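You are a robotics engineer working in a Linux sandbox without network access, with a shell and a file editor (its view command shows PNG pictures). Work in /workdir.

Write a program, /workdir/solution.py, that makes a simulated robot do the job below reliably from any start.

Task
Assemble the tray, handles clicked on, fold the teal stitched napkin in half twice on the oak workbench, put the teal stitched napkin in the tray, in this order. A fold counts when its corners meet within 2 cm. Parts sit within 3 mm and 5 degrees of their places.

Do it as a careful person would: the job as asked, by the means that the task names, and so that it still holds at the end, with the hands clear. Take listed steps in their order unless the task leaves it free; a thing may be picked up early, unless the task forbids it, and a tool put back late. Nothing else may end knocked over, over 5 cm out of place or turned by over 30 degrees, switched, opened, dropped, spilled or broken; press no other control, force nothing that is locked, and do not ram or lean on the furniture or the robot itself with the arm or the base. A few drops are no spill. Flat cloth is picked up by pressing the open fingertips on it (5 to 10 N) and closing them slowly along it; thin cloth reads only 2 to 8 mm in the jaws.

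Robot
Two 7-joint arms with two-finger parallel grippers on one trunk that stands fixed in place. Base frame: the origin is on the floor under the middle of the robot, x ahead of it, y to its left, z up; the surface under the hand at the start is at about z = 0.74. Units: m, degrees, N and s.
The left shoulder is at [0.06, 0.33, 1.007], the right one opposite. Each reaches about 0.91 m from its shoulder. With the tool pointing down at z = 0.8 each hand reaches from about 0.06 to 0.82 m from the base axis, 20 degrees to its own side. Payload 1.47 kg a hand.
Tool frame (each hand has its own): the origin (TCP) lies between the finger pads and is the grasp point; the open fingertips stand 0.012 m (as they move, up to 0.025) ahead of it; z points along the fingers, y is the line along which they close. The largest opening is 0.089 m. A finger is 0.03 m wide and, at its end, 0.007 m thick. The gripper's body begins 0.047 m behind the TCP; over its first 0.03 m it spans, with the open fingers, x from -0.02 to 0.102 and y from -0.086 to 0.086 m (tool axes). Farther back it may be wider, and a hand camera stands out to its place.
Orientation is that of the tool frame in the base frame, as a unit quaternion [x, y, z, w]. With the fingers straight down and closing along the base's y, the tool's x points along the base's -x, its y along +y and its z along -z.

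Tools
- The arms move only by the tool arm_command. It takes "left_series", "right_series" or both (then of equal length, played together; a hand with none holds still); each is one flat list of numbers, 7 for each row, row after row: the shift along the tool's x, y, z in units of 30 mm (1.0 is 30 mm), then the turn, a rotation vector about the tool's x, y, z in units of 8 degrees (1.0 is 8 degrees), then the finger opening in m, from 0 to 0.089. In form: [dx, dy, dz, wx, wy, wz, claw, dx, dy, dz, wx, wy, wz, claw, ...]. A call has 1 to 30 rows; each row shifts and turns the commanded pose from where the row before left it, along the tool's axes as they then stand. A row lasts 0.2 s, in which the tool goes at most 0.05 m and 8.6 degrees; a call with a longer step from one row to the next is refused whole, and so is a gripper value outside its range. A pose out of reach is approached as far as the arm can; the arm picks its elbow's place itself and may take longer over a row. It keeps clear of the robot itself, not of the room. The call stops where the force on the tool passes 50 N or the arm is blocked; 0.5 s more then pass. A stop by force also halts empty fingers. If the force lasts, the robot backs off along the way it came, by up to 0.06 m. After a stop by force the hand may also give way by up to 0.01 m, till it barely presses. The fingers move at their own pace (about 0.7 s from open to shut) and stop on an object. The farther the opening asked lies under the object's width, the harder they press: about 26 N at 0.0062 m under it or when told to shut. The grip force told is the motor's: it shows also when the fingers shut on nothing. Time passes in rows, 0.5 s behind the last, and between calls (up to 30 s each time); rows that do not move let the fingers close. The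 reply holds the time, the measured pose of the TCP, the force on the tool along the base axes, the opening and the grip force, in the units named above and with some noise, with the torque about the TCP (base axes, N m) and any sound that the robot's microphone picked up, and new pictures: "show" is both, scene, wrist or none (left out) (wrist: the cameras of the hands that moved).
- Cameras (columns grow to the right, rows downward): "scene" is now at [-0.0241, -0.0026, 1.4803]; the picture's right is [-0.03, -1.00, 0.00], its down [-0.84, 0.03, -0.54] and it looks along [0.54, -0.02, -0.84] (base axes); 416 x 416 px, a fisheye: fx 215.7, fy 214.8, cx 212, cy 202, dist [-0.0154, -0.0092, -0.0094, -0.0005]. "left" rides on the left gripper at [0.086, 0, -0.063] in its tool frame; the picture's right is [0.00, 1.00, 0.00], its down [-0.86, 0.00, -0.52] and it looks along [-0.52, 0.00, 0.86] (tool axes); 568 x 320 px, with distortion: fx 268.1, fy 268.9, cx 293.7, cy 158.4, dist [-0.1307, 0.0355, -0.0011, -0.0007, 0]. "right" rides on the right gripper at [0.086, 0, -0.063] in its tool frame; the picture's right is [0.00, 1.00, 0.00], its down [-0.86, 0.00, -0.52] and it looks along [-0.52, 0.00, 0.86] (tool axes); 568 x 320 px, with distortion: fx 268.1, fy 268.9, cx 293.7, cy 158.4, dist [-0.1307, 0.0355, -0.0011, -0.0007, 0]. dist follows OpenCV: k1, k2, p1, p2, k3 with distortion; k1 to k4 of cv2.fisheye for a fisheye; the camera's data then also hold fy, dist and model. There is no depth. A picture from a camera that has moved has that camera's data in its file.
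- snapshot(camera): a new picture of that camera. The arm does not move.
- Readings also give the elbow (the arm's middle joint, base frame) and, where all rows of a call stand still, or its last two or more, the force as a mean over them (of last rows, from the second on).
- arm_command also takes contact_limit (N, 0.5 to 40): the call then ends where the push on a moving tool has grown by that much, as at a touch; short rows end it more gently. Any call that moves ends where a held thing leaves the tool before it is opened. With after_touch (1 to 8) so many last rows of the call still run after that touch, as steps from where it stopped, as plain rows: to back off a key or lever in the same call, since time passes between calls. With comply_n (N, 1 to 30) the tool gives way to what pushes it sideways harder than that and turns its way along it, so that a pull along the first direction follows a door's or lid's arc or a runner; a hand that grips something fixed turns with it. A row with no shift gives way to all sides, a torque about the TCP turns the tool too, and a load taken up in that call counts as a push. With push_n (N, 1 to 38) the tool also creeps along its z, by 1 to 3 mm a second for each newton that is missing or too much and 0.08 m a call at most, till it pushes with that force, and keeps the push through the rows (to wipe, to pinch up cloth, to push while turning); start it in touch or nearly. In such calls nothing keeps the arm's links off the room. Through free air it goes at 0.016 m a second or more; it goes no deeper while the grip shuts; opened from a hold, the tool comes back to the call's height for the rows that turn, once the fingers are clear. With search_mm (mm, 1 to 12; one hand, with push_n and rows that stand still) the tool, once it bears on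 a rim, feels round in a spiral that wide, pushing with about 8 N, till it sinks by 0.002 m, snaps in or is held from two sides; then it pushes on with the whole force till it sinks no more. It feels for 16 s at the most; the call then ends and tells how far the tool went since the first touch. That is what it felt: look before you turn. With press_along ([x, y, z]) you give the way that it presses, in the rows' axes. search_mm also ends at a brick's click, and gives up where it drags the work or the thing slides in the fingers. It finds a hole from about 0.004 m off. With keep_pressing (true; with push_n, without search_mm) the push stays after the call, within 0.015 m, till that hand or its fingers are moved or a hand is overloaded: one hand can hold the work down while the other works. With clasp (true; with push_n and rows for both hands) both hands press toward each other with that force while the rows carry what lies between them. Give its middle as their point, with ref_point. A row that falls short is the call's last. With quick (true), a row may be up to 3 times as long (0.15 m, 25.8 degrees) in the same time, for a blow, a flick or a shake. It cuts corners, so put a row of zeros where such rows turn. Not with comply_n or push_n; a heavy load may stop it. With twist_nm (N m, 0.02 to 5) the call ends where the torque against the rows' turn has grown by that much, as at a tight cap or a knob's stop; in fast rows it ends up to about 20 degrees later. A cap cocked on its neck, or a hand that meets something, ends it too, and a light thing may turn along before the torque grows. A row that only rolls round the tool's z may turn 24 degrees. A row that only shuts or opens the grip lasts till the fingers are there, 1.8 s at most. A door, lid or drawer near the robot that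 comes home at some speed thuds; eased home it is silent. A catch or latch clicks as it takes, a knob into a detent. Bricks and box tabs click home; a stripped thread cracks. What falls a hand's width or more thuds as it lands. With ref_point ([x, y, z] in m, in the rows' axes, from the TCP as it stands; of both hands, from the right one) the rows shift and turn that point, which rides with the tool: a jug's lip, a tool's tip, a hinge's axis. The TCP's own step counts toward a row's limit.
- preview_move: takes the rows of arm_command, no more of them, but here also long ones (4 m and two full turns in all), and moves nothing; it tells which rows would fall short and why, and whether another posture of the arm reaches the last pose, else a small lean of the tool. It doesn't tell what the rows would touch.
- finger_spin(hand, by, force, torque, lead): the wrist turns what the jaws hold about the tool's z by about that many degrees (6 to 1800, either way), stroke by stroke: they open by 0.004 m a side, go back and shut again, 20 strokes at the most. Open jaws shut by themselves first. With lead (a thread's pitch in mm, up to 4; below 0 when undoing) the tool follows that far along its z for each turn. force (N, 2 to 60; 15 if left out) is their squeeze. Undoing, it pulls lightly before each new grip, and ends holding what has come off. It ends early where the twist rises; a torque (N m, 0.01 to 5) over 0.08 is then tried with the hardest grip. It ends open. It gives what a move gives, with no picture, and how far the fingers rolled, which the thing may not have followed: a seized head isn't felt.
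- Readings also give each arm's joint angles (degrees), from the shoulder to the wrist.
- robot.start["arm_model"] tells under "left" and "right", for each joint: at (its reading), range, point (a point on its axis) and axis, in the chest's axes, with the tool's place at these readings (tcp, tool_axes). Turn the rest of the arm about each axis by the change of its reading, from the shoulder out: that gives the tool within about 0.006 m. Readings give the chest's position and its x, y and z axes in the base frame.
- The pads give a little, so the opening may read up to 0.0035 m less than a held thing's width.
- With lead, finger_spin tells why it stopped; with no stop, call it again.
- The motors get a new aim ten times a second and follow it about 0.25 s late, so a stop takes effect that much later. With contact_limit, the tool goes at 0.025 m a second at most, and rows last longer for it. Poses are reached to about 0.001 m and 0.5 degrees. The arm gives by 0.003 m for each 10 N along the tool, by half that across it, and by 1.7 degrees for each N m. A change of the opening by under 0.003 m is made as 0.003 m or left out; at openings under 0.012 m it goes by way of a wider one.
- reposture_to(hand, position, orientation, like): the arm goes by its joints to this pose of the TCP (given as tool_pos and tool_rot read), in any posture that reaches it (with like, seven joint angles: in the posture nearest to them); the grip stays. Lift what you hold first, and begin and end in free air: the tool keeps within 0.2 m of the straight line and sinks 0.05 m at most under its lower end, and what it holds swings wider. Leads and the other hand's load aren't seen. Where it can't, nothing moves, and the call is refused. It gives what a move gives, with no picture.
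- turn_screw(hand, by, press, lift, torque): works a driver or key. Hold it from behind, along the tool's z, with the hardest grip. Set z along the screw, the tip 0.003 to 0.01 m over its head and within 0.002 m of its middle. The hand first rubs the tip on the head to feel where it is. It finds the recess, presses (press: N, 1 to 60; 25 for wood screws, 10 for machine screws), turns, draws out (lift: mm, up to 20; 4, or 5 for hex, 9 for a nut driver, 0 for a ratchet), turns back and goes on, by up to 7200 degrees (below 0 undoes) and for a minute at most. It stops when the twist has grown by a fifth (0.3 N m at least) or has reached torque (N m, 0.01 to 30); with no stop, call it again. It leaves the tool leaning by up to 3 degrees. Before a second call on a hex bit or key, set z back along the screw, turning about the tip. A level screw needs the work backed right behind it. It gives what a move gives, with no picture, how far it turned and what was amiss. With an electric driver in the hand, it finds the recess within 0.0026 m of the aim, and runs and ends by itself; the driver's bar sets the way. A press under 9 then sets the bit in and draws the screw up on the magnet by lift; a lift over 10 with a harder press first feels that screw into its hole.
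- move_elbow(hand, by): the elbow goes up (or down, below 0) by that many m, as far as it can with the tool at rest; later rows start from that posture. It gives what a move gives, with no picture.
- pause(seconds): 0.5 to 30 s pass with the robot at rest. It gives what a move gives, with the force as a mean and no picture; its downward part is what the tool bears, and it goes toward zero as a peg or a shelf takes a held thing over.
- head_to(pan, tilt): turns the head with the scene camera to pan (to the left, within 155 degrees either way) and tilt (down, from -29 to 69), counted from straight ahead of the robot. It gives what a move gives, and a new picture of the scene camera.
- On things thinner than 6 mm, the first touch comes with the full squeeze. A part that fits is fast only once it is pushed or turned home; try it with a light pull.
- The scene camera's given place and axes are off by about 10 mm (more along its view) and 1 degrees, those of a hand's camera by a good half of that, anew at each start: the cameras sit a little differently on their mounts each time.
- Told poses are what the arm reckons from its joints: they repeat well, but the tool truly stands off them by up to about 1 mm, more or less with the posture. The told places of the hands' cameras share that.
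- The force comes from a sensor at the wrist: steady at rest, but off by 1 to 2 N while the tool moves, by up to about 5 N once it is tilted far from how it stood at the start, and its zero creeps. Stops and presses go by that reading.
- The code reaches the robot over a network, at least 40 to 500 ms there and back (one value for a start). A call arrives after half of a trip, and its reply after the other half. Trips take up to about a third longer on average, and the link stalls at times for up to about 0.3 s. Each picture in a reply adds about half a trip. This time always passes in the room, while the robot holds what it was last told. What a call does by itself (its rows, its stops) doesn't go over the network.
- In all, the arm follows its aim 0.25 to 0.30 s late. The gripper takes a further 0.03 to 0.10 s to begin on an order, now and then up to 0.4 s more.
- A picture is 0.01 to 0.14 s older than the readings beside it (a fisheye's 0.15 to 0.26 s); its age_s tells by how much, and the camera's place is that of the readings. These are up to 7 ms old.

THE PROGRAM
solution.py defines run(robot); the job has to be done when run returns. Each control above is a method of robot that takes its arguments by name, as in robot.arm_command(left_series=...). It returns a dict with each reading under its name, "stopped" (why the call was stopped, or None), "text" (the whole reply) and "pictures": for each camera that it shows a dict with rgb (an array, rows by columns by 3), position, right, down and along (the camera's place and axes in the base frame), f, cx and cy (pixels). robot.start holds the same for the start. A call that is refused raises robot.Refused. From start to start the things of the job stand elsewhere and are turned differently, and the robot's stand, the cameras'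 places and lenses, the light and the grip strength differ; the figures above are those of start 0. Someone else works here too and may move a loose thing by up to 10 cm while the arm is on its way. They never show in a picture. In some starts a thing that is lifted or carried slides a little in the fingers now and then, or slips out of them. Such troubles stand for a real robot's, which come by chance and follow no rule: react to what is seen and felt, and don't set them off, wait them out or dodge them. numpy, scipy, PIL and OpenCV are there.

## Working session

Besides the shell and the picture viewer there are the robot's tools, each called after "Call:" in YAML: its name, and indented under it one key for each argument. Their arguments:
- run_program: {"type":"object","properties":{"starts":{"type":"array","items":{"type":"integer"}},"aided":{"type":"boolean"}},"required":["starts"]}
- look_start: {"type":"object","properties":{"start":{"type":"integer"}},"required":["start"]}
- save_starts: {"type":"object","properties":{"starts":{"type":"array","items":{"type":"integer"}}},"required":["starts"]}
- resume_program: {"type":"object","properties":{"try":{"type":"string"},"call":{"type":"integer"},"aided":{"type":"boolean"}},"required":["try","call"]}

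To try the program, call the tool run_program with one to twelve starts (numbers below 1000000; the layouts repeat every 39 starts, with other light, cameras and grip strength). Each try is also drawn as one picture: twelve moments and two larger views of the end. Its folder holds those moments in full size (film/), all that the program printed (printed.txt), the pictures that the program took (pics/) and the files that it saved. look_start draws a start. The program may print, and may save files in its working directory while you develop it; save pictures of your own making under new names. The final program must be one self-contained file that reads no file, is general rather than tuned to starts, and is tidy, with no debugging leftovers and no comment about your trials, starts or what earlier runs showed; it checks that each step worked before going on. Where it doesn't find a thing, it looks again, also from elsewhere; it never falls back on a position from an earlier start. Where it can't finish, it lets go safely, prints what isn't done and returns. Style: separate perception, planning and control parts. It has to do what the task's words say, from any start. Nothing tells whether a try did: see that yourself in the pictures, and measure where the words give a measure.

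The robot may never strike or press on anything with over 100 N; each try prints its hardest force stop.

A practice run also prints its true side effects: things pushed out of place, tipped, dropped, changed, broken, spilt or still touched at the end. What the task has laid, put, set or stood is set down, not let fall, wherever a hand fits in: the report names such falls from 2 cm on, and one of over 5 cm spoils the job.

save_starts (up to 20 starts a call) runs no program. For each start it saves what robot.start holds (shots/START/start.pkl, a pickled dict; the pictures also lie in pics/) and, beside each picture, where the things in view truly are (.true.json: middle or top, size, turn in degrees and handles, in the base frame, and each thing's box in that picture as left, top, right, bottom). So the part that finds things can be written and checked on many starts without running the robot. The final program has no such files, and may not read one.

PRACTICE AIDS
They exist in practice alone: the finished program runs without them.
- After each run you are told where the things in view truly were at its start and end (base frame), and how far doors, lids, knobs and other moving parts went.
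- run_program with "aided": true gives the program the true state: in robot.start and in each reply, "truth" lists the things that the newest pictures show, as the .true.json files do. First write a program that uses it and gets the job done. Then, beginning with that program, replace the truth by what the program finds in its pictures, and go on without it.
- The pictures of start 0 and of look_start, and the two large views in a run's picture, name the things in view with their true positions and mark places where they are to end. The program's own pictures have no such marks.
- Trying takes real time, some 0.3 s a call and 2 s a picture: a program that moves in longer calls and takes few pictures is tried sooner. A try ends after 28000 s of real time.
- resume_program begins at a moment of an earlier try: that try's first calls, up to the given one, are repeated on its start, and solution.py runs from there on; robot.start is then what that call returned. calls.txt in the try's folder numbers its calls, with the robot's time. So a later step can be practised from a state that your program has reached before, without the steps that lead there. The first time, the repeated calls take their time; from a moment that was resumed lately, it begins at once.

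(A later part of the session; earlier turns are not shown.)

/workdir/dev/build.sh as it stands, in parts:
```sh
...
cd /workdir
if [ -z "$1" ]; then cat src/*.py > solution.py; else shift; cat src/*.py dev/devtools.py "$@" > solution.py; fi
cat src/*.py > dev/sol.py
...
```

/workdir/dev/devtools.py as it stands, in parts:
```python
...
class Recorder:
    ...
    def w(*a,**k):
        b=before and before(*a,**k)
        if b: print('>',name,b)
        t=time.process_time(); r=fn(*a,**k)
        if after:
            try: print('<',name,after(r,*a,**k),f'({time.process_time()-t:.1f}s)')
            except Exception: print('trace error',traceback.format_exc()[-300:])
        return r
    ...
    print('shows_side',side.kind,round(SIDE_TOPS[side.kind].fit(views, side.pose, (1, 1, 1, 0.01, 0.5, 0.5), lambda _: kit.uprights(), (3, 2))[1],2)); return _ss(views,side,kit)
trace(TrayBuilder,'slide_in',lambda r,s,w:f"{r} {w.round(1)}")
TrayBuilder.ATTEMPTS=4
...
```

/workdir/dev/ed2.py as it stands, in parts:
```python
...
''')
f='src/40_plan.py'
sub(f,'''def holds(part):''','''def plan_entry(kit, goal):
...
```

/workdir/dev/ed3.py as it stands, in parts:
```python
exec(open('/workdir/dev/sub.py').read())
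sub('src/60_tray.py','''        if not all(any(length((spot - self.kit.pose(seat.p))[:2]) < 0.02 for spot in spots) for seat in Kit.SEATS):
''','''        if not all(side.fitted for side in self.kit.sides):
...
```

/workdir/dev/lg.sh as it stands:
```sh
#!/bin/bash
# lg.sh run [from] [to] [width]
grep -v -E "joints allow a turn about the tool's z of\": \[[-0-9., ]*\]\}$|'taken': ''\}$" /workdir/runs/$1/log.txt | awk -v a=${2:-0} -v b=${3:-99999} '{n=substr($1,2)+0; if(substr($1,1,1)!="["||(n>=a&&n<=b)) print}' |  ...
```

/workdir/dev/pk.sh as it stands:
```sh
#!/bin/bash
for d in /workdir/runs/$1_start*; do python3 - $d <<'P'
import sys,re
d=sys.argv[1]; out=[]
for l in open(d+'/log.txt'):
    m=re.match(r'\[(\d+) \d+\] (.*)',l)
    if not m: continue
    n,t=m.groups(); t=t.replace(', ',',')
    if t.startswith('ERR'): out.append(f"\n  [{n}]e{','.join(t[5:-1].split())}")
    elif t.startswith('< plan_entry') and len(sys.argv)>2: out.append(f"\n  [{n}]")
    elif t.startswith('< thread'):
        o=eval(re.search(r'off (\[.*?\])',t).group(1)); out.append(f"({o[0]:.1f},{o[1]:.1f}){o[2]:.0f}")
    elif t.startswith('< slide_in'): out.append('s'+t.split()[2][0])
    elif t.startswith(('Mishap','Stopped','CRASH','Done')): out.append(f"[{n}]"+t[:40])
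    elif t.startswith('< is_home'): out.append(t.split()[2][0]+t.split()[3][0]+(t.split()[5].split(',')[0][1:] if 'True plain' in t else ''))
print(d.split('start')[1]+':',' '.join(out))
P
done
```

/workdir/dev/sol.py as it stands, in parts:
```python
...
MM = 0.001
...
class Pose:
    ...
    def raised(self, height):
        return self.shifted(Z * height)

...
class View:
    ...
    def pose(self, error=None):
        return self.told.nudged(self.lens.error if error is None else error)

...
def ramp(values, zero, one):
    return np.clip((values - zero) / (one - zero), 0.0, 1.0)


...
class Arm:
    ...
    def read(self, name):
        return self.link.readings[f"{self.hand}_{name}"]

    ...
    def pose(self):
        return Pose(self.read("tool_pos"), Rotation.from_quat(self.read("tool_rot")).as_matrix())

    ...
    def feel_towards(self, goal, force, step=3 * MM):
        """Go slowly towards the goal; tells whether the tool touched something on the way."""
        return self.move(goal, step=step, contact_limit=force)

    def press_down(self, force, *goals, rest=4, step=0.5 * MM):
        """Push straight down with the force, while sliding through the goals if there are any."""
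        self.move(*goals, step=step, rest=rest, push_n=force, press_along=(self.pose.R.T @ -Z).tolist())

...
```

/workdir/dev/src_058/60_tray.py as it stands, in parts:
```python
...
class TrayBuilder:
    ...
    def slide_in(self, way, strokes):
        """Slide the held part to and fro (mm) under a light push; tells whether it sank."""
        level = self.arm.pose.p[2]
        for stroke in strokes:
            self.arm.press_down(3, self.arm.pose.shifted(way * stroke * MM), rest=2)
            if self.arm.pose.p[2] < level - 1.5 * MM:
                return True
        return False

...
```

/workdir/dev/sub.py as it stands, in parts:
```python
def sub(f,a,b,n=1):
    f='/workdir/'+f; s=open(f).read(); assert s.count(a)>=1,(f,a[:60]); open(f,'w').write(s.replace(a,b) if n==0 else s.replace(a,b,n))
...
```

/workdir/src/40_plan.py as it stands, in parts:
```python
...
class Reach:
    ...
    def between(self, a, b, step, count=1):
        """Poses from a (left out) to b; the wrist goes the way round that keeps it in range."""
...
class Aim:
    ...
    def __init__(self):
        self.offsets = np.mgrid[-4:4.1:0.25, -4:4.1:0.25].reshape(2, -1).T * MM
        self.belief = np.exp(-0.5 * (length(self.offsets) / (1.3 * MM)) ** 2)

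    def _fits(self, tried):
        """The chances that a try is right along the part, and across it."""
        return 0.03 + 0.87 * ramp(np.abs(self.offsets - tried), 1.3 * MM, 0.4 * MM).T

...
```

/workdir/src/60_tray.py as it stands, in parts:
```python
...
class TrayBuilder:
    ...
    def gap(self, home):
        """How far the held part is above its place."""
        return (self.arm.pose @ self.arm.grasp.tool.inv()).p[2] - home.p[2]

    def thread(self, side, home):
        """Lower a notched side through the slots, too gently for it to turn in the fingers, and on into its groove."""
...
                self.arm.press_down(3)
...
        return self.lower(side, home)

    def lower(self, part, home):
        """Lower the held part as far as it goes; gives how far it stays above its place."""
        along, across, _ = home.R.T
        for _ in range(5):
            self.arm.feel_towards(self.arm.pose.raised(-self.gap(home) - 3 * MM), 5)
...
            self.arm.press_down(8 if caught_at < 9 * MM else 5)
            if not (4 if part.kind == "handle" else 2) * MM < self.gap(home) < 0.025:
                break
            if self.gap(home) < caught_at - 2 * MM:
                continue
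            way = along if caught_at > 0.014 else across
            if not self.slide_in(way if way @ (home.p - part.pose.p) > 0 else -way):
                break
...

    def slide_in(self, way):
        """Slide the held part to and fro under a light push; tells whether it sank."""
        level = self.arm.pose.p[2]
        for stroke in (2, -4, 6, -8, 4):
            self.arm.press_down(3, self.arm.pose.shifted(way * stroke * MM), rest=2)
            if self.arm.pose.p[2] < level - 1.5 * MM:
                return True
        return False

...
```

Call:
run_program:
  starts: [9,30,17,27,15,16]
  aided: true

```text
start 9: the program ran to its end; ended at 864 s after 453 calls; force stops 0; side effects: none; picture: runs/059_start9/film.png
truly, at the start (base frame, m): notched tray side middle [0.638, -0.17, 0.767], turned 0.0 degrees; plain tray side middle [0.638, -0.216, 0.763], turned 0.0 degrees; notched tray side middle [0.638, -0.262, 0.767], turned 0.0 degrees; plain tray side middle [0.638, -0.308, 0.763], turned 0.0 degrees; brass handle middle [0.679, -0.122, 0.758], turned -66.0 degrees; brass handle middle [0.636, -0.13, 0.756], turned -69.0 degrees; teal stitched napkin middle [0.619, 0.284, 0.741], its own corners [[0.781, 0.207, 0.741], [0.7, 0.438, 0.742], [0.466, 0.359, 0.741], [0.547, 0.128, 0.743]], 100% lying open; oak workbench top [0.648, -0.34, 0.74], turned -90.0 degrees; tray top [0.638, -0.025, 0.754], turned -90.0 degrees; napkin tray middle [0.638, -0.025, 0.75], turned -90.0 degrees; tray parts board middle [0.638, -0.16, 0.751], turned -90.0 degrees
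truly, at the end (base frame, m): notched tray side middle [0.639, 0.06, 0.771], turned 0.0 degrees; plain tray side middle [0.722, -0.023, 0.767], turned 90.0 degrees; notched tray side middle [0.639, -0.106, 0.771], turned 0.0 degrees; plain tray side middle [0.555, -0.023, 0.767], turned 90.0 degrees; brass handle middle [0.42, -0.06, 0.758], turned -180.0 degrees; brass handle middle [0.635, -0.151, 0.75], turned -67.0 degrees; teal stitched napkin middle [0.619, 0.284, 0.741], its own corners [[0.781, 0.207, 0.741], [0.7, 0.438, 0.742], [0.466, 0.359, 0.741], [0.547, 0.128, 0.743]], 100% lying open; oak workbench top [0.648, -0.34, 0.74], turned -90.0 degrees; tray top [0.639, -0.023, 0.754], turned -90.0 degrees; napkin tray middle [0.639, -0.023, 0.75], turned -90.0 degrees; tray parts board middle [0.639, -0.159, 0.751], turned -90.0 degrees

start 30: the program ran to its end; ended at 622 s after 333 calls; force stops 0; side effects: none; picture: runs/059_start30/film.png
truly, at the start (base frame, m): notched tray side middle [0.588, -0.17, 0.767], turned 0.0 degrees; plain tray side middle [0.588, -0.216, 0.763], turned 0.0 degrees; notched tray side middle [0.588, -0.262, 0.767], turned 0.0 degrees; plain tray side middle [0.588, -0.308, 0.763], turned 0.0 degrees; brass handle middle [0.655, -0.389, 0.75], turned -174.0 degrees; brass handle middle [0.554, -0.129, 0.757], turned 118.0 degrees; teal stitched napkin middle [0.611, 0.319, 0.741], its own corners [[0.754, 0.211, 0.741], [0.722, 0.453, 0.742], [0.476, 0.423, 0.741], [0.509, 0.181, 0.743]], 100% lying open; oak workbench top [0.598, -0.34, 0.74], turned -90.0 degrees; tray top [0.588, -0.025, 0.754], turned -90.0 degrees; napkin tray middle [0.588, -0.025, 0.75], turned -90.0 degrees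; tray parts board middle [0.588, -0.16, 0.751], turned -90.0 degrees
truly, at the end (base frame, m): notched tray side middle [0.59, 0.058, 0.771], turned 0.0 degrees; plain tray side middle [0.673, -0.026, 0.767], turned 90.0 degrees; notched tray side middle [0.589, -0.109, 0.771], turned 0.0 degrees; plain tray side middle [0.506, -0.026, 0.767], turned 90.0 degrees; brass handle middle [0.335, -0.031, 0.744], turned -89.0 degrees; teal stitched napkin middle [0.611, 0.319, 0.741], its own corners [[0.754, 0.211, 0.741], [0.722, 0.453, 0.742], [0.476, 0.423, 0.741], [0.509, 0.181, 0.743]], 100% lying open; oak workbench top [0.598, -0.34, 0.74], turned -90.0 degrees; tray top [0.589, -0.026, 0.754], turned -90.0 degrees; napkin tray middle [0.589, -0.026, 0.75], turned -90.0 degrees; tray parts board middle [0.589, -0.16, 0.751], turned -90.0 degrees

start 17: the program ran to its end; ended at 553 s after 311 calls; force stops 0; side effects: none; picture: runs/059_start17/film.png
truly, at the start (base frame, m): notched tray side middle [0.638, -0.12, 0.767], turned 0.0 degrees; plain tray side middle [0.638, -0.166, 0.763], turned 0.0 degrees; notched tray side middle [0.638, -0.212, 0.767], turned 0.0 degrees; plain tray side middle [0.638, -0.258, 0.763], turned 0.0 degrees; brass handle middle [0.724, -0.347, 0.75], turned -95.0 degrees; brass handle middle [0.549, -0.373, 0.748], turned -100.0 degrees; teal stitched napkin middle [0.645, 0.323, 0.741], its own corners [[0.758, 0.183, 0.741], [0.786, 0.426, 0.742], [0.54, 0.457, 0.741], [0.513, 0.214, 0.743]], 100% lying open; oak workbench top [0.648, -0.29, 0.74], turned -90.0 degrees; tray top [0.638, 0.025, 0.754], turned -90.0 degrees; napkin tray middle [0.638, 0.025, 0.75], turned -90.0 degrees
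truly, at the end (base frame, m): notched tray side middle [0.639, 0.108, 0.771], turned 0.0 degrees; plain tray side middle [0.722, 0.024, 0.767], turned 90.0 degrees; notched tray side middle [0.638, -0.059, 0.771], turned 0.0 degrees; plain tray side middle [0.555, 0.024, 0.767], turned 90.0 degrees; teal stitched napkin middle [0.645, 0.323, 0.741], its own corners [[0.758, 0.183, 0.741], [0.786, 0.426, 0.742], [0.54, 0.457, 0.741], [0.513, 0.214, 0.743]], 100% lying open; oak workbench top [0.648, -0.29, 0.74], turned -90.0 degrees; tray top [0.639, 0.024, 0.754], turned -90.0 degrees; napkin tray middle [0.639, 0.024, 0.75], turned -90.0 degrees; tray parts board middle [0.639, -0.11, 0.751], turned -90.0 degrees

start 27: the program ran to its end; ended at 1232 s after 576 calls; force stops 0; side effects: none; picture: runs/059_start27/film.png
truly, at the start (base frame, m): notched tray side middle [0.588, -0.27, 0.767], turned 0.0 degrees; plain tray side middle [0.588, -0.316, 0.763], turned 0.0 degrees; notched tray side middle [0.588, -0.362, 0.767], turned 0.0 degrees; plain tray side middle [0.588, -0.408, 0.763], turned 0.0 degrees; brass handle middle [0.739, -0.293, 0.744], turned -80.0 degrees; brass handle middle [0.529, -0.515, 0.749], turned -16.0 degrees; teal stitched napkin middle [0.591, 0.172, 0.741], its own corners [[0.704, 0.033, 0.741], [0.731, 0.275, 0.742], [0.486, 0.306, 0.741], [0.459, 0.063, 0.743]], 100% lying open; oak workbench top [0.598, -0.44, 0.74], turned -90.0 degrees; tray top [0.588, -0.125, 0.754], turned -90.0 degrees; napkin tray middle [0.588, -0.125, 0.75], turned -90.0 degrees; tray parts board middle [0.588, -0.26, 0.751], turned -90.0 degrees
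truly, at the end (base frame, m): notched tray side middle [0.589, -0.041, 0.771], turned 0.0 degrees; plain tray side middle [0.673, -0.125, 0.767], turned 90.0 degrees; notched tray side middle [0.589, -0.208, 0.771], turned 0.0 degrees; plain tray side middle [0.506, -0.125, 0.767], turned 90.0 degrees; teal stitched napkin middle [0.591, 0.172, 0.741], its own corners [[0.704, 0.033, 0.741], [0.731, 0.275, 0.742], [0.486, 0.306, 0.741], [0.459, 0.063, 0.743]], 100% lying open; oak workbench top [0.598, -0.44, 0.74], turned -90.0 degrees; tray top [0.589, -0.124, 0.754], turned -90.0 degrees; napkin tray middle [0.589, -0.124, 0.75], turned -90.0 degrees; tray parts board middle [0.589, -0.26, 0.751], turned -90.0 degrees; reel stand leaflet middle [0.856, 0.68, 1.133], turned -90.0 degrees; sample book leaflet middle [0.856, 0.68, 0.833], turned -90.0 degrees

start 15: the program ran to its end; ended at 446 s after 255 calls; force stops 0; side effects: none; picture: runs/059_start15/film.png
truly, at the start (base frame, m): notched tray side middle [0.688, -0.22, 0.767], turned 0.0 degrees; plain tray side middle [0.688, -0.266, 0.763], turned 0.0 degrees; notched tray side middle [0.688, -0.312, 0.767], turned 0.0 degrees; plain tray side middle [0.688, -0.358, 0.763], turned 0.0 degrees; brass handle middle [0.775, -0.421, 0.75], turned 64.0 degrees; brass handle middle [0.573, -0.417, 0.749], turned 170.0 degrees; teal stitched napkin middle [0.639, 0.217, 0.741], its own corners [[0.785, 0.112, 0.741], [0.746, 0.353, 0.742], [0.502, 0.317, 0.741], [0.54, 0.076, 0.743]], 100% lying open; oak workbench top [0.698, -0.39, 0.74], turned -90.0 degrees; tray top [0.688, -0.075, 0.754], turned -90.0 degrees; napkin tray middle [0.688, -0.075, 0.75], turned -90.0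 degrees
truly, at the end (base frame, m): notched tray side middle [0.689, 0.008, 0.771], turned 0.0 degrees; plain tray side middle [0.772, -0.075, 0.767], turned 90.0 degrees; notched tray side middle [0.689, -0.159, 0.771], turned 0.0 degrees; plain tray side middle [0.606, -0.075, 0.767], turned 90.0 degrees; brass handle middle [0.573, -0.416, 0.749], turned 171.0 degrees; teal stitched napkin middle [0.639, 0.217, 0.741], its own corners [[0.785, 0.112, 0.741], [0.746, 0.353, 0.742], [0.502, 0.317, 0.741], [0.54, 0.076, 0.743]], 100% lying open; oak workbench top [0.698, -0.39, 0.74], turned -90.0 degrees; tray top [0.689, -0.075, 0.754], turned -90.0 degrees; napkin tray middle [0.689, -0.075, 0.75], turned -90.0 degrees; tray parts board middle [0.688, -0.209, 0.751], turned -90.0 degrees

start 16: the program ran to its end; ended at 457 s after 263 calls; force stops 0; side effects: none; picture: runs/059_start16/film.png
truly, at the start (base frame, m): notched tray side middle [0.688, -0.27, 0.767], turned 0.0 degrees; plain tray side middle [0.688, -0.316, 0.763], turned 0.0 degrees; notched tray side middle [0.688, -0.362, 0.767], turned 0.0 degrees; plain tray side middle [0.688, -0.408, 0.763], turned 0.0 degrees; brass handle middle [0.762, -0.494, 0.75], turned -5.0 degrees; brass handle middle [0.584, -0.502, 0.75], turned -127.0 degrees; teal stitched napkin middle [0.745, 0.173, 0.741], its own corners [[0.827, 0.014, 0.741], [0.903, 0.246, 0.742], [0.669, 0.325, 0.741], [0.593, 0.093, 0.743]], 100% lying open; oak workbench top [0.698, -0.44, 0.74], turned -90.0 degrees; tray top [0.688, -0.125, 0.754], turned -90.0 degrees; napkin tray middle [0.688, -0.125, 0.75], turned -90.0 degrees
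truly, at the end (base frame, m): notched tray side middle [0.688, -0.041, 0.771], turned 0.0 degrees; plain tray side middle [0.772, -0.124, 0.767], turned 90.0 degrees; notched tray side middle [0.689, -0.207, 0.771], turned 0.0 degrees; plain tray side middle [0.605, -0.124, 0.767], turned 90.0 degrees; teal stitched napkin middle [0.745, 0.173, 0.741], its own corners [[0.827, 0.014, 0.741], [0.903, 0.246, 0.742], [0.669, 0.325, 0.741], [0.593, 0.093, 0.743]], 100% lying open; oak workbench top [0.698, -0.44, 0.74], turned -90.0 degrees; tray top [0.688, -0.124, 0.754], turned -90.0 degrees; napkin tray middle [0.688, -0.124, 0.75], turned -90.0 degrees; tray parts board middle [0.688, -0.259, 0.751], turned -90.0 degrees
```

```bash
cd /workdir; dev/pk.sh 059
```

```text
15: Fp Tp0.6 Fp sT Tp-0.8 Fn 
  [84]e-1.,-1.6 (0.2,-0.7)17 (-0.0,0.1)-0 Tn 
  [110]e-0.3,0.5 (-0.0,0.5)0 Tn 
  [130]e1.4,0.1 (2.0,0.8)17 (1.1,1.1)0 Tn Fn 
  [159]e-0.7,-0.9 (0.3,-0.7)16 (-0.4,-0.3)-0 Tn 
  [185]e0.9,2. (1.3,2.0)34 (0.2,3.2)17 (0.1,0.8)16 (-0.0,4.0)17 (0.0,0.3)-0 Tn 
  [223]e0.3,-1.5 (0.5,-1.2)16 (0.7,-1.7)17 sF (-0.2,-1.6)2 Tn [255]Done
16: Fp Tp0.3 Fp Tp-2.6 Fn 
  [81]e-0.8,-0.2 sT (-0.2,-1.2)-0 Tn 
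  [107]e2.,0.8 (2.0,2.2)33 (3.5,1.1)16 (3.6,3.8)34 sT (1.9,0.1)-0 Tn 
  [147]e-2.,-0. (-1.9,1.7)33 (-2.5,-0.2)17 sT (-0.2,-1.8)-0 Tn Fn 
  [184]e-0.7,0.2 (0.7,0.1)0 Tn 
  [204]e-1.9,0.3 sT (-1.4,-2.2)-0 Tn 
  [228]e0.3,1.9 (0.6,2.3)17 (0.7,1.0)17 (1.3,2.7)17 (0.5,2.8)17 (1.5,-0.2)-0 Tn [263]Done
17: Fp Tp-1.7 Fp Tp-0.1 Fn 
  [84]e0.4,1. sT (0.9,2.4)-0 Tn 
  [111]e0.4,-1.6 (1.0,-2.4)17 (0.6,-1.3)16 (0.9,-4.1)17 (1.3,-2.3)16 (1.2,-2.6)17 (1.5,0.0)16 (1.7,-0.6)16 (1.1,-4.8)17 (2.3,-0.4)19 (1.7,-0.1)15 (1.8,-0.0)21 (1.8,-0.6)17 (1.5,-0.0)16 (1.9,-3.8)17 [191]Mishap: a notched side did not go home. Tp1.1 Tp0.0 Fn 
  [212]e1.1,0.5 (0.8,1.4)-0 Tn 
  [232]e-0.6,0.7 (0.9,1.7)0 Tn Fn 
  [255]e0.4,0.4 (1.1,1.0)0 Tn 
  [274]e0.,0.7 (1.0,1.5)-0 Tn 
  [293]e-0.9,-0.2 sT (-1.0,0.3)0 Tn [311]Done
27: Fp Tp-0.2 Fp Tp0.1 Fn [83]Mishap: a notched side slipped out of th Tp1.1 Tp-2.3 Fn Fn [139]Mishap: the fingers missed a notched sid Fp Tp-0.4 Fp Tp-0.6 Fn Fn Fn Fn Fn 
  [283]e2.4,-3.1 (-2.1,3.2)17 (-3.0,2.8)17 (-2.1,3.9)17 (-1.7,2.2)17 (-1.7,2.1)17 (-1.5,5.3)34 (-1.9,2.1)17 (-2.5,2.2)23 (-2.5,0.5)17 (-1.8,4.3)34 (-2.4,2.8)34 (-2.1,1.6)17 (-2.9,1.7)16 (-2.6,2.6)17 [361]Mishap: a notched side did not go home. Tp0.9 Tp-1.4 Fn 
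  [384]e0.5,-0.7 sT (-0.0,0.6)-0 Tn 
  [406]e-0.5,-0.3 (0.9,1.4)-0 Tn 
  [425]e-2.4,-0.3 (2.8,1.8)17 (3.0,0.7)17 (1.0,1.0)-0 Tn Fn 
  [459]e-1.,4. (-0.6,4.2)17 (-1.0,4.4)17 (-0.4,3.6)17 (-1.4,3.4)17 (-2.2,4.0)17 (0.8,3.9)34 (-0.7,5.5)17 (-0.7,2.1)17 (-0.8,2.8)17 (-1.0,6.2)17 (-0.6,2.6)17 (-0.5,5.1)17 (-0.8,0.5)0 Tn 
  [541]e0.3,-0.4 (1.4,0.2)0 Tn 
  [560]e-0.3,-0.8 (0.6,0.4)-0 Tn [576]Done
30: Fp Tp-0.8 Fp sT Tp0.8 Fn 
  [85]e0.2,-0.6 (0.2,-1.7)16 (0.6,-0.1)-0 Tn 
  [110]e-0.5,-2.9 (0.3,-3.1)17 (-0.0,-3.0)17 (-0.7,-3.0)17 (0.1,-4.0)17 (-0.1,-5.2)17 (0.2,-1.3)17 (0.3,-5.0)17 (0.4,-2.2)17 (0.4,-6.6)17 (0.7,-3.0)17 (1.0,-4.3)17 (0.3,-4.8)17 (0.9,-3.3)17 (0.9,-0.8)17 [183]Mishap: a notched side did not go home. Tp0.9 Tp-1.0 Fn 
  [215]e2.2,1.4 (2.7,2.3)17 sT (1.6,0.6)-0 Tn 
  [246]e-0.4,0.9 (0.2,2.9)17 (0.4,0.9)-0 Tn Fn 
  [275]e0.3,-0.7 (1.5,-0.2)-0 Tn 
  [296]e1.2,-0.4 (1.2,0.3)-0 Tn 
  [315]e-0.4,-1. sT (0.1,1.0)0 Tn [333]Done
9: Fp Tp1.6 Fp Tp-2.0 Fn 
  [110]e1.3,2.1 (2.1,3.5)34 (0.6,5.1)17 sT (0.4,-1.7)0 Tn 
  [146]e-3.1,-0.2 (-2.4,2.0)34 (-3.7,0.6)17 (-3.1,3.4)34 (-5.0,1.4)17 sT (-1.1,-2.3)-0 Tn 
  [189]e1.2,1.6 (1.4,4.1)34 (-0.1,2.7)17 (3.2,2.8)34 (0.1,5.0)17 (-0.3,1.3)17 (-0.3,5.5)17 (0.4,1.5)17 (-0.0,4.7)17 (0.6,6.4)17 (0.7,1.2)16 (0.8,2.6)17 sT (0.5,-0.9)-0 Tn Fn 
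  [271]e0.8,1.8 (1.2,1.6)34 (0.1,3.4)17 (0.2,0.7)17 (0.1,2.7)17 (0.1,0.5)17 (1.0,-0.8)16 (0.4,-0.7)14 (0.4,4.0)17 (0.4,2.7)17 (-0.2,-0.4)14 (0.3,5.5)17 (0.4,1.7)17 (0.2,-1.5)14 (0.4,5.0)17 [353]Mishap: a notched side did not go home. Tp-0.7 Tp-0.3 Tn Fn 
  [378]e0.3,0.7 (0.4,0.8)17 sT (0.6,-0.3)1 Tn 
  [408]e0.2,-1.3 (0.5,-1.1)0 Tn 
  [429]e-1.,0.5 (-0.7,0.7)17 sT (-0.7,-0.5)0 Tn [453]Done
```

```bash
cd /workdir && cat > dev/ed4.py <<'E'
exec(open('/workdir/dev/sub.py').read())
f='src/60_tray.py'
between(f,'    def thread(','    def lower(','''    def thread(self, side, home):
        """Lower a notched side through the slots, too gently for it to turn in the fingers, and on into its groove."""
        while self.gap(home) > 0.012:
            if self.arm.feel_towards(self.arm.pose.raised(0.01 - self.gap(home)), 2.5, 0.8 * MM):
                caught_at = self.gap(home)
                self.arm.press_down(3)
                if self.gap(home) > max(caught_at - 1.5 * MM, 0.012):
                    if caught_at > 0.025 or not self.slide_in(home.R[:, 1], (2, -4, 6, -4)):
                        return self.gap(home)
        return self.lower(side, home)

''')
sub(f,'def slide_in(self, way):','def slide_in(self, way, strokes=(2, -4, 6, -8, 4)):')
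sub(f,'for stroke in (2, -4, 6, -8, 4):','for stroke in strokes:')
sub(f,'to and fro under','to and fro (mm) under')
sub('src/40_plan.py','ramp(np.abs(self.offsets - tried), 1.3 * MM, 0.4 * MM).T','ramp(np.abs(self.offsets - tried), 2.2 * MM, 1.0 * MM).T')
sub('src/40_plan.py','0.03 + 0.87 *','0.02 + 0.94 *')
sub('src/40_plan.py','(1.3 * MM)) ** 2','(1.6 * MM)) ** 2')
sub('dev/devtools.py',"lambda r,s,w:f\"{r} {w.round(1)}\"","lambda r,s,w,*k:f\"{r} {'slot' if k else 'rim'} {w.round(1)}\"")
sub('dev/pk.sh',"out.append('s'+t.split()[2][0])","out.append(t.split()[3][0]+t.split()[2][0])")
E
python3 dev/ed4.py; dev/build.sh dev dev/x_d.py; for i in 1 2 3 4; do echo "mode='peck',seed=$i,att=4"; done > dev/queue.txt; grep -E "Mishap|find_side|plan_loose|plan_drag|is_home|reseat|plan_fitting" runs/059_start27/log.txt | cut -c1-150 | sed -n 8,44p
```

```text
[79 163] < plan_fitting notched side tip [0.0, 0.0, 12.2] lean 0 tilt 0 spare 122 roll -6 -29 goal [588.6, -41.9, 786.8] (0.1s)
[83 172] Mishap: a notched side slipped out of the fingers.
[87 179] < is_home True plain side [1.1, -0.8, -0.0] yaw -0.1 tilt 0.0 (0.0s)
[91 184] < is_home True plain side [-2.3, -0.3, 0.0] yaw 0.0 tilt 0.0 (0.0s)
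[107 214] < find_side score 0.69 [591.3, -255.6, 751.5] yaw 179.1 tilt 82.4 err [1.5, -0.8, 0.2] true yaw 0.0 tilt 75 (0.7s)
[113 224] < find_side score 0.91 [590.2, -255.2, 748.8] yaw 179.5 tilt 73.9 err [0.4, -1.0, 0.6] true yaw 0.0 tilt 75 (0.8s)
[113 224] < is_home False notched side [-1.5, 213.4, -1.3] yaw -0.6 tilt 73.9 (0.0s)
[113 224] < plan_fitting None (0.0s)
[113 224] < plan_loose_grasp None (2.2s)
[113 224] < plan_drag [590.3, -238.9, 782.2] [ 0.  0. -1.] [20.0, 0.0, 0.0] (0.7s)
[128 254] < find_side score 0.84 [596.2, -255.6, 749.5] yaw 179.7 tilt 74.6 err [1.3, -0.3, 1.1] true yaw 0.0 tilt 75 (0.8s)
[134 264] < find_side score 0.89 [595.2, -255.7, 750.2] yaw 180.0 tilt 74.5 err [0.1, -0.5, 1.8] true yaw 0.0 tilt 75 (0.7s)
[134 264] < is_home False notched side [-6.4, 214.0, 0.1] yaw -0.1 tilt 74.5 (0.0s)
[134 264] < plan_fitting None (0.0s)
[134 264] < plan_loose_grasp True w 34.0 op 54.0 tip [0.0, -0.6, 17.0] z [ 0.01 -1.    0.  ] roll -2 (0.5s)
[139 274] Mishap: the fingers missed a notched side.
[143 281] < is_home False plain side [17.0, -1.1, -0.0] yaw -0.0 tilt 0.0 (0.0s)
[143 281] < plan_fitting plain side tip [0.0, 0.0, 12.2] lean 0 tilt 0 spare 79 roll 70 72 goal [671.3, -124.3, 786.7] (0.4s)
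[152 303] < reseat plain side (0.0s)
[156 308] < is_home True plain side [-0.4, -0.3, -0.0] yaw -0.1 tilt 0.0 (0.0s)
[160 313] < is_home False plain side [-20.2, -0.2, -0.0] yaw 0.1 tilt 0.0 (0.0s)
[160 313] < plan_fitting plain side tip [0.0, 0.0, 12.2] lean 0 tilt 0 spare 233 roll 63 65 goal [505.4, -124.5, 786.8] (0.5s)
[167 329] < reseat plain side (0.0s)
[171 333] < is_home True plain side [-0.6, -0.0, -0.0] yaw 0.1 tilt 0.0 (0.0s)
[181 351] < find_side score 0.83 [594.5, -257.0, 749.5] yaw 179.5 tilt 73.5 err [-0.4, 0.2, 1.5] true yaw -1.0 tilt 77 (0.7s)
[189 364] < find_side score 0.86 [594.7, -257.4, 749.1] yaw 179.2 tilt 74.6 err [0.0, -0.1, 0.7] true yaw -1.0 tilt 77 (0.7s)
[189 364] < is_home False notched side [-5.8, 215.7, -0.8] yaw -0.8 tilt 74.6 (0.0s)
[189 364] < plan_fitting None (0.0s)
[189 364] < plan_loose_grasp None (2.0s)
[189 364] < plan_drag [595.0, -241.0, 782.3] [ 0.  0. -1.] [20.0, 0.0, 0.0] (0.5s)
[204 394] < find_side score 0.80 [595.6, -256.2, 748.7] yaw 179.2 tilt 74.1 err [0.9, 1.0, 0.4] true yaw -1.0 tilt 77 (0.7s)
[210 404] < find_side score 0.86 [594.9, -257.4, 749.1] yaw 179.1 tilt 74.9 err [0.3, -0.1, 0.6] true yaw -1.0 tilt 77 (0.8s)
[210 404] < is_home False notched side [-5.9, 216.0, -0.9] yaw -0.9 tilt 74.9 (0.0s)
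[210 404] < plan_fitting None (0.0s)
[210 404] < plan_loose_grasp None (2.1s)
[210 404] < plan_drag [595.2, -241.0, 782.2] [ 0.  0. -1.] [20.0, 0.0, 0.0] (0.6s)
[225 433] < find_side score 0.83 [595.6, -256.7, 750.0] yaw 179.2 tilt 75.3 err [-0.2, 0.6, 1.3] true yaw -1.0 tilt 77 (0.8s)
```

Call:
run_program:
  starts: [9,30,17,18]
  aided: true

```text
start 9: the program ran to its end; ended at 985 s after 511 calls; force stops 0; side effects: none; picture: runs/060_start9/film.png
truly, at the start (base frame, m): notched tray side middle [0.638, -0.17, 0.767], turned 0.0 degrees; plain tray side middle [0.638, -0.216, 0.763], turned 0.0 degrees; notched tray side middle [0.638, -0.262, 0.767], turned 0.0 degrees; plain tray side middle [0.638, -0.308, 0.763], turned 0.0 degrees; brass handle middle [0.679, -0.122, 0.758], turned -66.0 degrees; brass handle middle [0.636, -0.13, 0.756], turned -69.0 degrees; teal stitched napkin middle [0.619, 0.284, 0.741], its own corners [[0.781, 0.207, 0.741], [0.7, 0.438, 0.742], [0.466, 0.359, 0.741], [0.547, 0.128, 0.743]], 100% lying open; oak workbench top [0.648, -0.34, 0.74], turned -90.0 degrees; tray top [0.638, -0.025, 0.754], turned -90.0 degrees; napkin tray middle [0.638, -0.025, 0.75], turned -90.0 degrees; tray parts board middle [0.638, -0.16, 0.751], turned -90.0 degrees
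truly, at the end (base frame, m): notched tray side middle [0.639, 0.061, 0.771], turned 0.0 degrees; plain tray side middle [0.723, -0.022, 0.767], turned 90.0 degrees; notched tray side middle [0.64, -0.105, 0.771], turned 0.0 degrees; plain tray side middle [0.556, -0.022, 0.767], turned 90.0 degrees; brass handle middle [0.42, -0.06, 0.758], turned -180.0 degrees; brass handle middle [0.633, -0.152, 0.75], turned -69.0 degrees; teal stitched napkin middle [0.619, 0.284, 0.741], its own corners [[0.781, 0.207, 0.741], [0.7, 0.438, 0.742], [0.466, 0.359, 0.741], [0.547, 0.128, 0.743]], 100% lying open; oak workbench top [0.648, -0.34, 0.74], turned -90.0 degrees; tray top [0.639, -0.022, 0.754], turned -90.0 degrees; napkin tray middle [0.639, -0.022, 0.75], turned -90.0 degrees; tray parts board middle [0.639, -0.158, 0.751], turned -90.0 degrees

start 30: the program ran to its end; ended at 384 s after 227 calls; force stops 0; side effects: none; picture: runs/060_start30/film.png
truly, at the start (base frame, m): notched tray side middle [0.588, -0.17, 0.767], turned 0.0 degrees; plain tray side middle [0.588, -0.216, 0.763], turned 0.0 degrees; notched tray side middle [0.588, -0.262, 0.767], turned 0.0 degrees; plain tray side middle [0.588, -0.308, 0.763], turned 0.0 degrees; brass handle middle [0.655, -0.389, 0.75], turned -174.0 degrees; brass handle middle [0.554, -0.129, 0.757], turned 118.0 degrees; teal stitched napkin middle [0.611, 0.319, 0.741], its own corners [[0.754, 0.211, 0.741], [0.722, 0.453, 0.742], [0.476, 0.423, 0.741], [0.509, 0.181, 0.743]], 100% lying open; oak workbench top [0.598, -0.34, 0.74], turned -90.0 degrees; tray top [0.588, -0.025, 0.754], turned -90.0 degrees; napkin tray middle [0.588, -0.025, 0.75], turned -90.0 degrees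; tray parts board middle [0.588, -0.16, 0.751], turned -90.0 degrees
truly, at the end (base frame, m): notched tray side middle [0.589, 0.058, 0.771], turned 0.0 degrees; plain tray side middle [0.672, -0.025, 0.767], turned 90.0 degrees; notched tray side middle [0.588, -0.108, 0.771], turned 0.0 degrees; plain tray side middle [0.505, -0.025, 0.767], turned 90.0 degrees; brass handle middle [0.42, -0.061, 0.744], turned -90.0 degrees; teal stitched napkin middle [0.611, 0.319, 0.741], its own corners [[0.754, 0.211, 0.741], [0.722, 0.453, 0.742], [0.476, 0.423, 0.741], [0.509, 0.181, 0.743]], 100% lying open; oak workbench top [0.598, -0.34, 0.74], turned -90.0 degrees; tray top [0.589, -0.025, 0.754], turned -90.0 degrees; napkin tray middle [0.589, -0.025, 0.75], turned -90.0 degrees; tray parts board middle [0.588, -0.16, 0.751], turned -90.0 degrees

start 17: the program ran to its end; ended at 778 s after 462 calls; force stops 0; side effects: none; picture: runs/060_start17/film.png
truly, at the start (base frame, m): notched tray side middle [0.638, -0.12, 0.767], turned 0.0 degrees; plain tray side middle [0.638, -0.166, 0.763], turned 0.0 degrees; notched tray side middle [0.638, -0.212, 0.767], turned 0.0 degrees; plain tray side middle [0.638, -0.258, 0.763], turned 0.0 degrees; brass handle middle [0.724, -0.347, 0.75], turned -95.0 degrees; brass handle middle [0.549, -0.373, 0.748], turned -100.0 degrees; teal stitched napkin middle [0.645, 0.323, 0.741], its own corners [[0.758, 0.183, 0.741], [0.786, 0.426, 0.742], [0.54, 0.457, 0.741], [0.513, 0.214, 0.743]], 100% lying open; oak workbench top [0.648, -0.29, 0.74], turned -90.0 degrees; tray top [0.638, 0.025, 0.754], turned -90.0 degrees; napkin tray middle [0.638, 0.025, 0.75], turned -90.0 degrees
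truly, at the end (base frame, m): notched tray side middle [0.64, 0.108, 0.771], turned 0.0 degrees; plain tray side middle [0.723, 0.025, 0.767], turned 90.0 degrees; notched tray side middle [0.641, -0.059, 0.771], turned 0.0 degrees; plain tray side middle [0.557, 0.024, 0.767], turned 90.0 degrees; teal stitched napkin middle [0.645, 0.323, 0.741], its own corners [[0.758, 0.183, 0.741], [0.786, 0.426, 0.742], [0.54, 0.457, 0.741], [0.513, 0.214, 0.743]], 100% lying open; oak workbench top [0.648, -0.29, 0.74], turned -90.0 degrees; tray top [0.64, 0.025, 0.754], turned -90.0 degrees; napkin tray middle [0.64, 0.025, 0.75], turned -90.0 degrees; tray parts board middle [0.64, -0.109, 0.751], turned -90.0 degrees

start 18: the program ran to its end; ended at 575 s after 303 calls; force stops 0; side effects: none; picture: runs/060_start18/film.png
truly, at the start (base frame, m): notched tray side middle [0.688, -0.27, 0.767], turned 0.0 degrees; plain tray side middle [0.688, -0.316, 0.763], turned 0.0 degrees; notched tray side middle [0.688, -0.362, 0.767], turned 0.0 degrees; plain tray side middle [0.688, -0.408, 0.763], turned 0.0 degrees; brass handle middle [0.751, -0.511, 0.75], turned -48.0 degrees; brass handle middle [0.69, -0.47, 0.75], turned -42.0 degrees; teal stitched napkin middle [0.652, 0.189, 0.741], its own corners [[0.82, 0.129, 0.741], [0.717, 0.35, 0.742], [0.492, 0.248, 0.741], [0.595, 0.027, 0.743]], 100% lying open; oak workbench top [0.698, -0.44, 0.74], turned -90.0 degrees; tray top [0.688, -0.125, 0.754], turned -90.0 degrees; napkin tray middle [0.688, -0.125, 0.75], turned -90.0 degrees
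truly, at the end (base frame, m): notched tray side middle [0.689, -0.038, 0.771], turned 0.0 degrees; plain tray side middle [0.773, -0.121, 0.767], turned 90.0 degrees; notched tray side middle [0.69, -0.204, 0.771], turned 0.0 degrees; plain tray side middle [0.606, -0.121, 0.767], turned 90.0 degrees; brass handle middle [0.69, -0.47, 0.75], turned -42.0 degrees; teal stitched napkin middle [0.652, 0.189, 0.741], its own corners [[0.82, 0.129, 0.741], [0.717, 0.35, 0.742], [0.492, 0.248, 0.741], [0.595, 0.027, 0.743]], 100% lying open; oak workbench top [0.698, -0.44, 0.74], turned -90.0 degrees; tray top [0.689, -0.122, 0.754], turned -90.0 degrees; napkin tray middle [0.689, -0.122, 0.75], turned -90.0 degrees; tray parts board middle [0.689, -0.258, 0.751], turned -90.0 degrees
```

```bash
cd /workdir; dev/pk.sh 060; dev/lg.sh 059_start27 134 143 | cut -c1-170; dev/lg.sh 059_start27 113 120 | cut -c1-150
```

```text
17: Fp Tp-1.8 Fp [61]Mishap: a plain side slipped out of the  Tp-1.8 Fp [90]Mishap: the fingers missed a plain side. Tp-1.7 Fp Fp Fp Fp [184]Mishap: the fingers missed a plain side. Tp-1.9 Fp Fp Fp Tp1.6 Fn 
  [279]e0.2,-0.6 sT rT (0.1,-0.5)0 Tn 
  [306]e-0.5,-2.9 sT (0.6,1.1)-0 Tn 
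  [330]e2.2,1.4 sF (2.8,0.9)17 sF (3.1,-1.0)17 sF (0.8,1.5)16 sT rT (1.7,1.0)-0 Tn Fn 
  [392]e-0.4,0.9 (1.1,1.5)0 Tn 
  [411]e0.3,-0.7 sT rT (0.5,0.8)-0 Tn 
  [440]e1.2,-0.4 rT (1.3,0.8)-0 Tn [462]Done
18: Fp Tp0.2 Fp Tp-0.7 Fn 
  [82]e-0.8,-0.2 (-0.4,0.1)-0 Tn 
  [102]e2.,0.8 sF (1.4,3.6)17 sF (1.1,2.9)17 sF (1.6,2.5)17 sF (1.0,1.1)17 sF (1.5,1.5)17 sF (0.8,1.2)17 sT rT (0.9,-1.3)0 Tn 
  [185]e-2.,-0. (-1.3,0.0)-0 Tn Fn 
  [208]e-0.7,0.2 rT (-0.1,-1.4)-0 Tn 
  [233]e-1.9,0.3 sF (-2.2,1.5)17 sF (-2.5,0.6)17 sF (-3.1,-1.4)17 (-0.3,-0.3)-0 Tn 
  [281]e0.3,1.9 sT rT (1.5,0.2)0 Tn [303]Done
30: Fp rT Tp-0.5 Fp Tp1.3 Fn 
  [98]e0.4,1. (1.3,0.8)-0 Tn 
  [120]e0.4,-1.6 sT rT (0.2,-0.5)-0 Tn 
  [150]e1.1,0.5 (0.9,0.7)0 Tn Fn 
  [173]e-0.6,0.7 (-0.4,0.6)0 Tn 
  [194]e0.4,0.4 (0.9,0.6)-1 Tn 
  [213]e0.,0.7 (0.5,0.5)-0 Tn [227]Done
9: Fp Fp Tp0.4 Fp Tp-1.6 Fn 
  [122]e2.4,-3.1 (2.4,-1.9)34 (4.4,-3.9)34 rT (0.8,0.2)-0 Tn 
  [155]e0.5,-0.7 rT (1.0,-2.4)-0 Tn 
  [179]e-0.5,-0.3 rT (-0.4,-1.0)-0 Tn Fn 
  [205]e-2.4,-0.3 sT sF (-2.1,1.0)14 sT sF (-2.0,-2.6)14 sF (-1.9,0.4)14 sF (-2.2,-0.5)14 sF (-2.3,2.9)17 sF (-2.8,-1.6)14 sF (-2.0,-1.5)14 sF (-2.5,-2.5)14 sF (-2.4,2.1)17 sF (-1.9,-1.5)14 sF (-2.2,-2.4)14 sF (-2.6,-2.7)14 sF (-2.6,2.2)17 sF (-2.2,-2.0)14 [386]Mishap: a notched side did not go home. Tp-0.1 Tp0.6 Tn Fn 
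  [411]e-1.,4. sF (-0.7,4.6)17 sF (-1.8,3.6)17 (0.8,3.0)34 (-2.6,6.8)33 sT rT (-0.3,0.6)0 Tn 
  [467]e0.3,-0.4 sT rT (1.0,-1.6)0 Tn 
  [495]e-0.3,-0.8 (0.5,-0.7)-0 Tn [511]Done
[134 264] < find_side score 0.89 [595.2,-255.7,750.2] yaw 180.0 tilt 74.5 err [0.1,-0.5,1.8] true yaw 0.0 tilt 75 (0.7s)
[134 264] < is_home False notched side [-6.4,214.0,0.1] yaw -0.1 tilt 74.5 (0.0s)
[134 264] < plan_fitting None (0.0s)
[134 264] < plan_loose_grasp True w 34.0 op 54.0 tip [0.0,-0.6,17.0] z [ 0.01 -1.    0.  ] roll -2 (0.5s)
[135 268] . r[594.8,-255.0,811.4] F[-0.2,-0.5,0.4] w54.1 J[-36,32,42,113,-8,42,8] 
[136 270] .{'contact_limit': 6} r[595.4,-244.8,778.0] F[-0.4,-0.5,0.6] w54.1 J[-32,36,39,113,-10,38,9] 
[137 272] . r[595.3,-244.8,778.8] F[-0.2,0.0,2.0] w0.0 J[-32,36,39,113,-10,38,9] 
[138 273] . r[595.1,-245.2,777.7] F[-0.2,-0.4,0.3] w54.4 J[-32,36,39,113,-10,38,9] 
[139 274] . r[594.6,-254.8,812.1] F[-0.2,-0.7,0.4] w54.4 J[-36,33,43,112,-9,43,8] 
[139 274] Mishap: the fingers missed a notched side.
[140 278] . r[729.4,-163.7,903.8] F[-0.1,-0.2,0.4] w88.8 J[-20,58,54,61,-26,71,-69] 
[142 281] . r[614.9,-164.9,903.9] F[0.0,-0.5,0.5] w88.8 J[-43,41,66,102,-22,55,-64] 
[143 281] < fit_tray share 0.66 d [-0.4,0.2,-0.0] 0.16 err [-0.7,-0.5,0.1] true yaw -90.0 tilt 0 (1.1s)
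[143 281] < fit_standing_side share 1.00 [672.4,-107.3,750.1] yaw 90.1 tilt 0.0 err [0.4,-0.3,0.1] true yaw 90.0 tilt 0 (0.5s)
[143 281] < is_home False plain side [17.0,-1.1,-0.0] yaw -0.0 tilt 0.0 (0.0s)
[143 281] < plan_fitting plain side tip [0.0,0.0,12.2] lean 0 tilt 0 spare 79 roll 70 72 goal [671.3,-124.3,786.7] (0.4s)
[113 224] < find_side score 0.91 [590.2,-255.2,748.8] yaw 179.5 tilt 73.9 err [0.4,-1.0,0.6] true yaw 0.0 tilt 75 (0.8s)
[113 224] < is_home False notched side [-1.5,213.4,-1.3] yaw -0.6 tilt 73.9 (0.0s)
[113 224] < plan_fitting None (0.0s)
[113 224] < plan_loose_grasp None (2.2s)
[113 224] < plan_drag [590.3,-238.9,782.2] [ 0.  0. -1.] [20.0,0.0,0.0] (0.7s)
[114 230] . r[610.0,-235.7,936.7] F[-0.3,-0.3,0.4] w0.0 J[-5,17,17,102,-5,59,4] 
[115 232] . r[591.2,-238.1,807.7] F[-0.8,-0.5,0.8] w0.0 J[-4,26,14,112,-9,44,6] 
[116 235] .{'contact_limit': 3} r[589.5,-239.8,781.9] F[-0.6,-0.5,1.0] w0.0 J[-3,28,14,112,-10,40,7] stopped in row 11 (right hand): the force on the 
[117 238] .{'push_n': 4} r[610.3,-239.9,781.7] F[-2.2,-0.8,4.0] w0.0 J[-3,32,13,107,-10,43,6] 
[118 239] . r[609.9,-240.3,820.3] F[-0.2,-0.6,0.6] w0.0 J[-3,28,14,106,-9,48,6] 
[119 241] . r[566.0,-208.8,920.6] F[-0.1,-0.3,0.4] w88.8 J[-10,0,23,135,11,20,-17] 
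```

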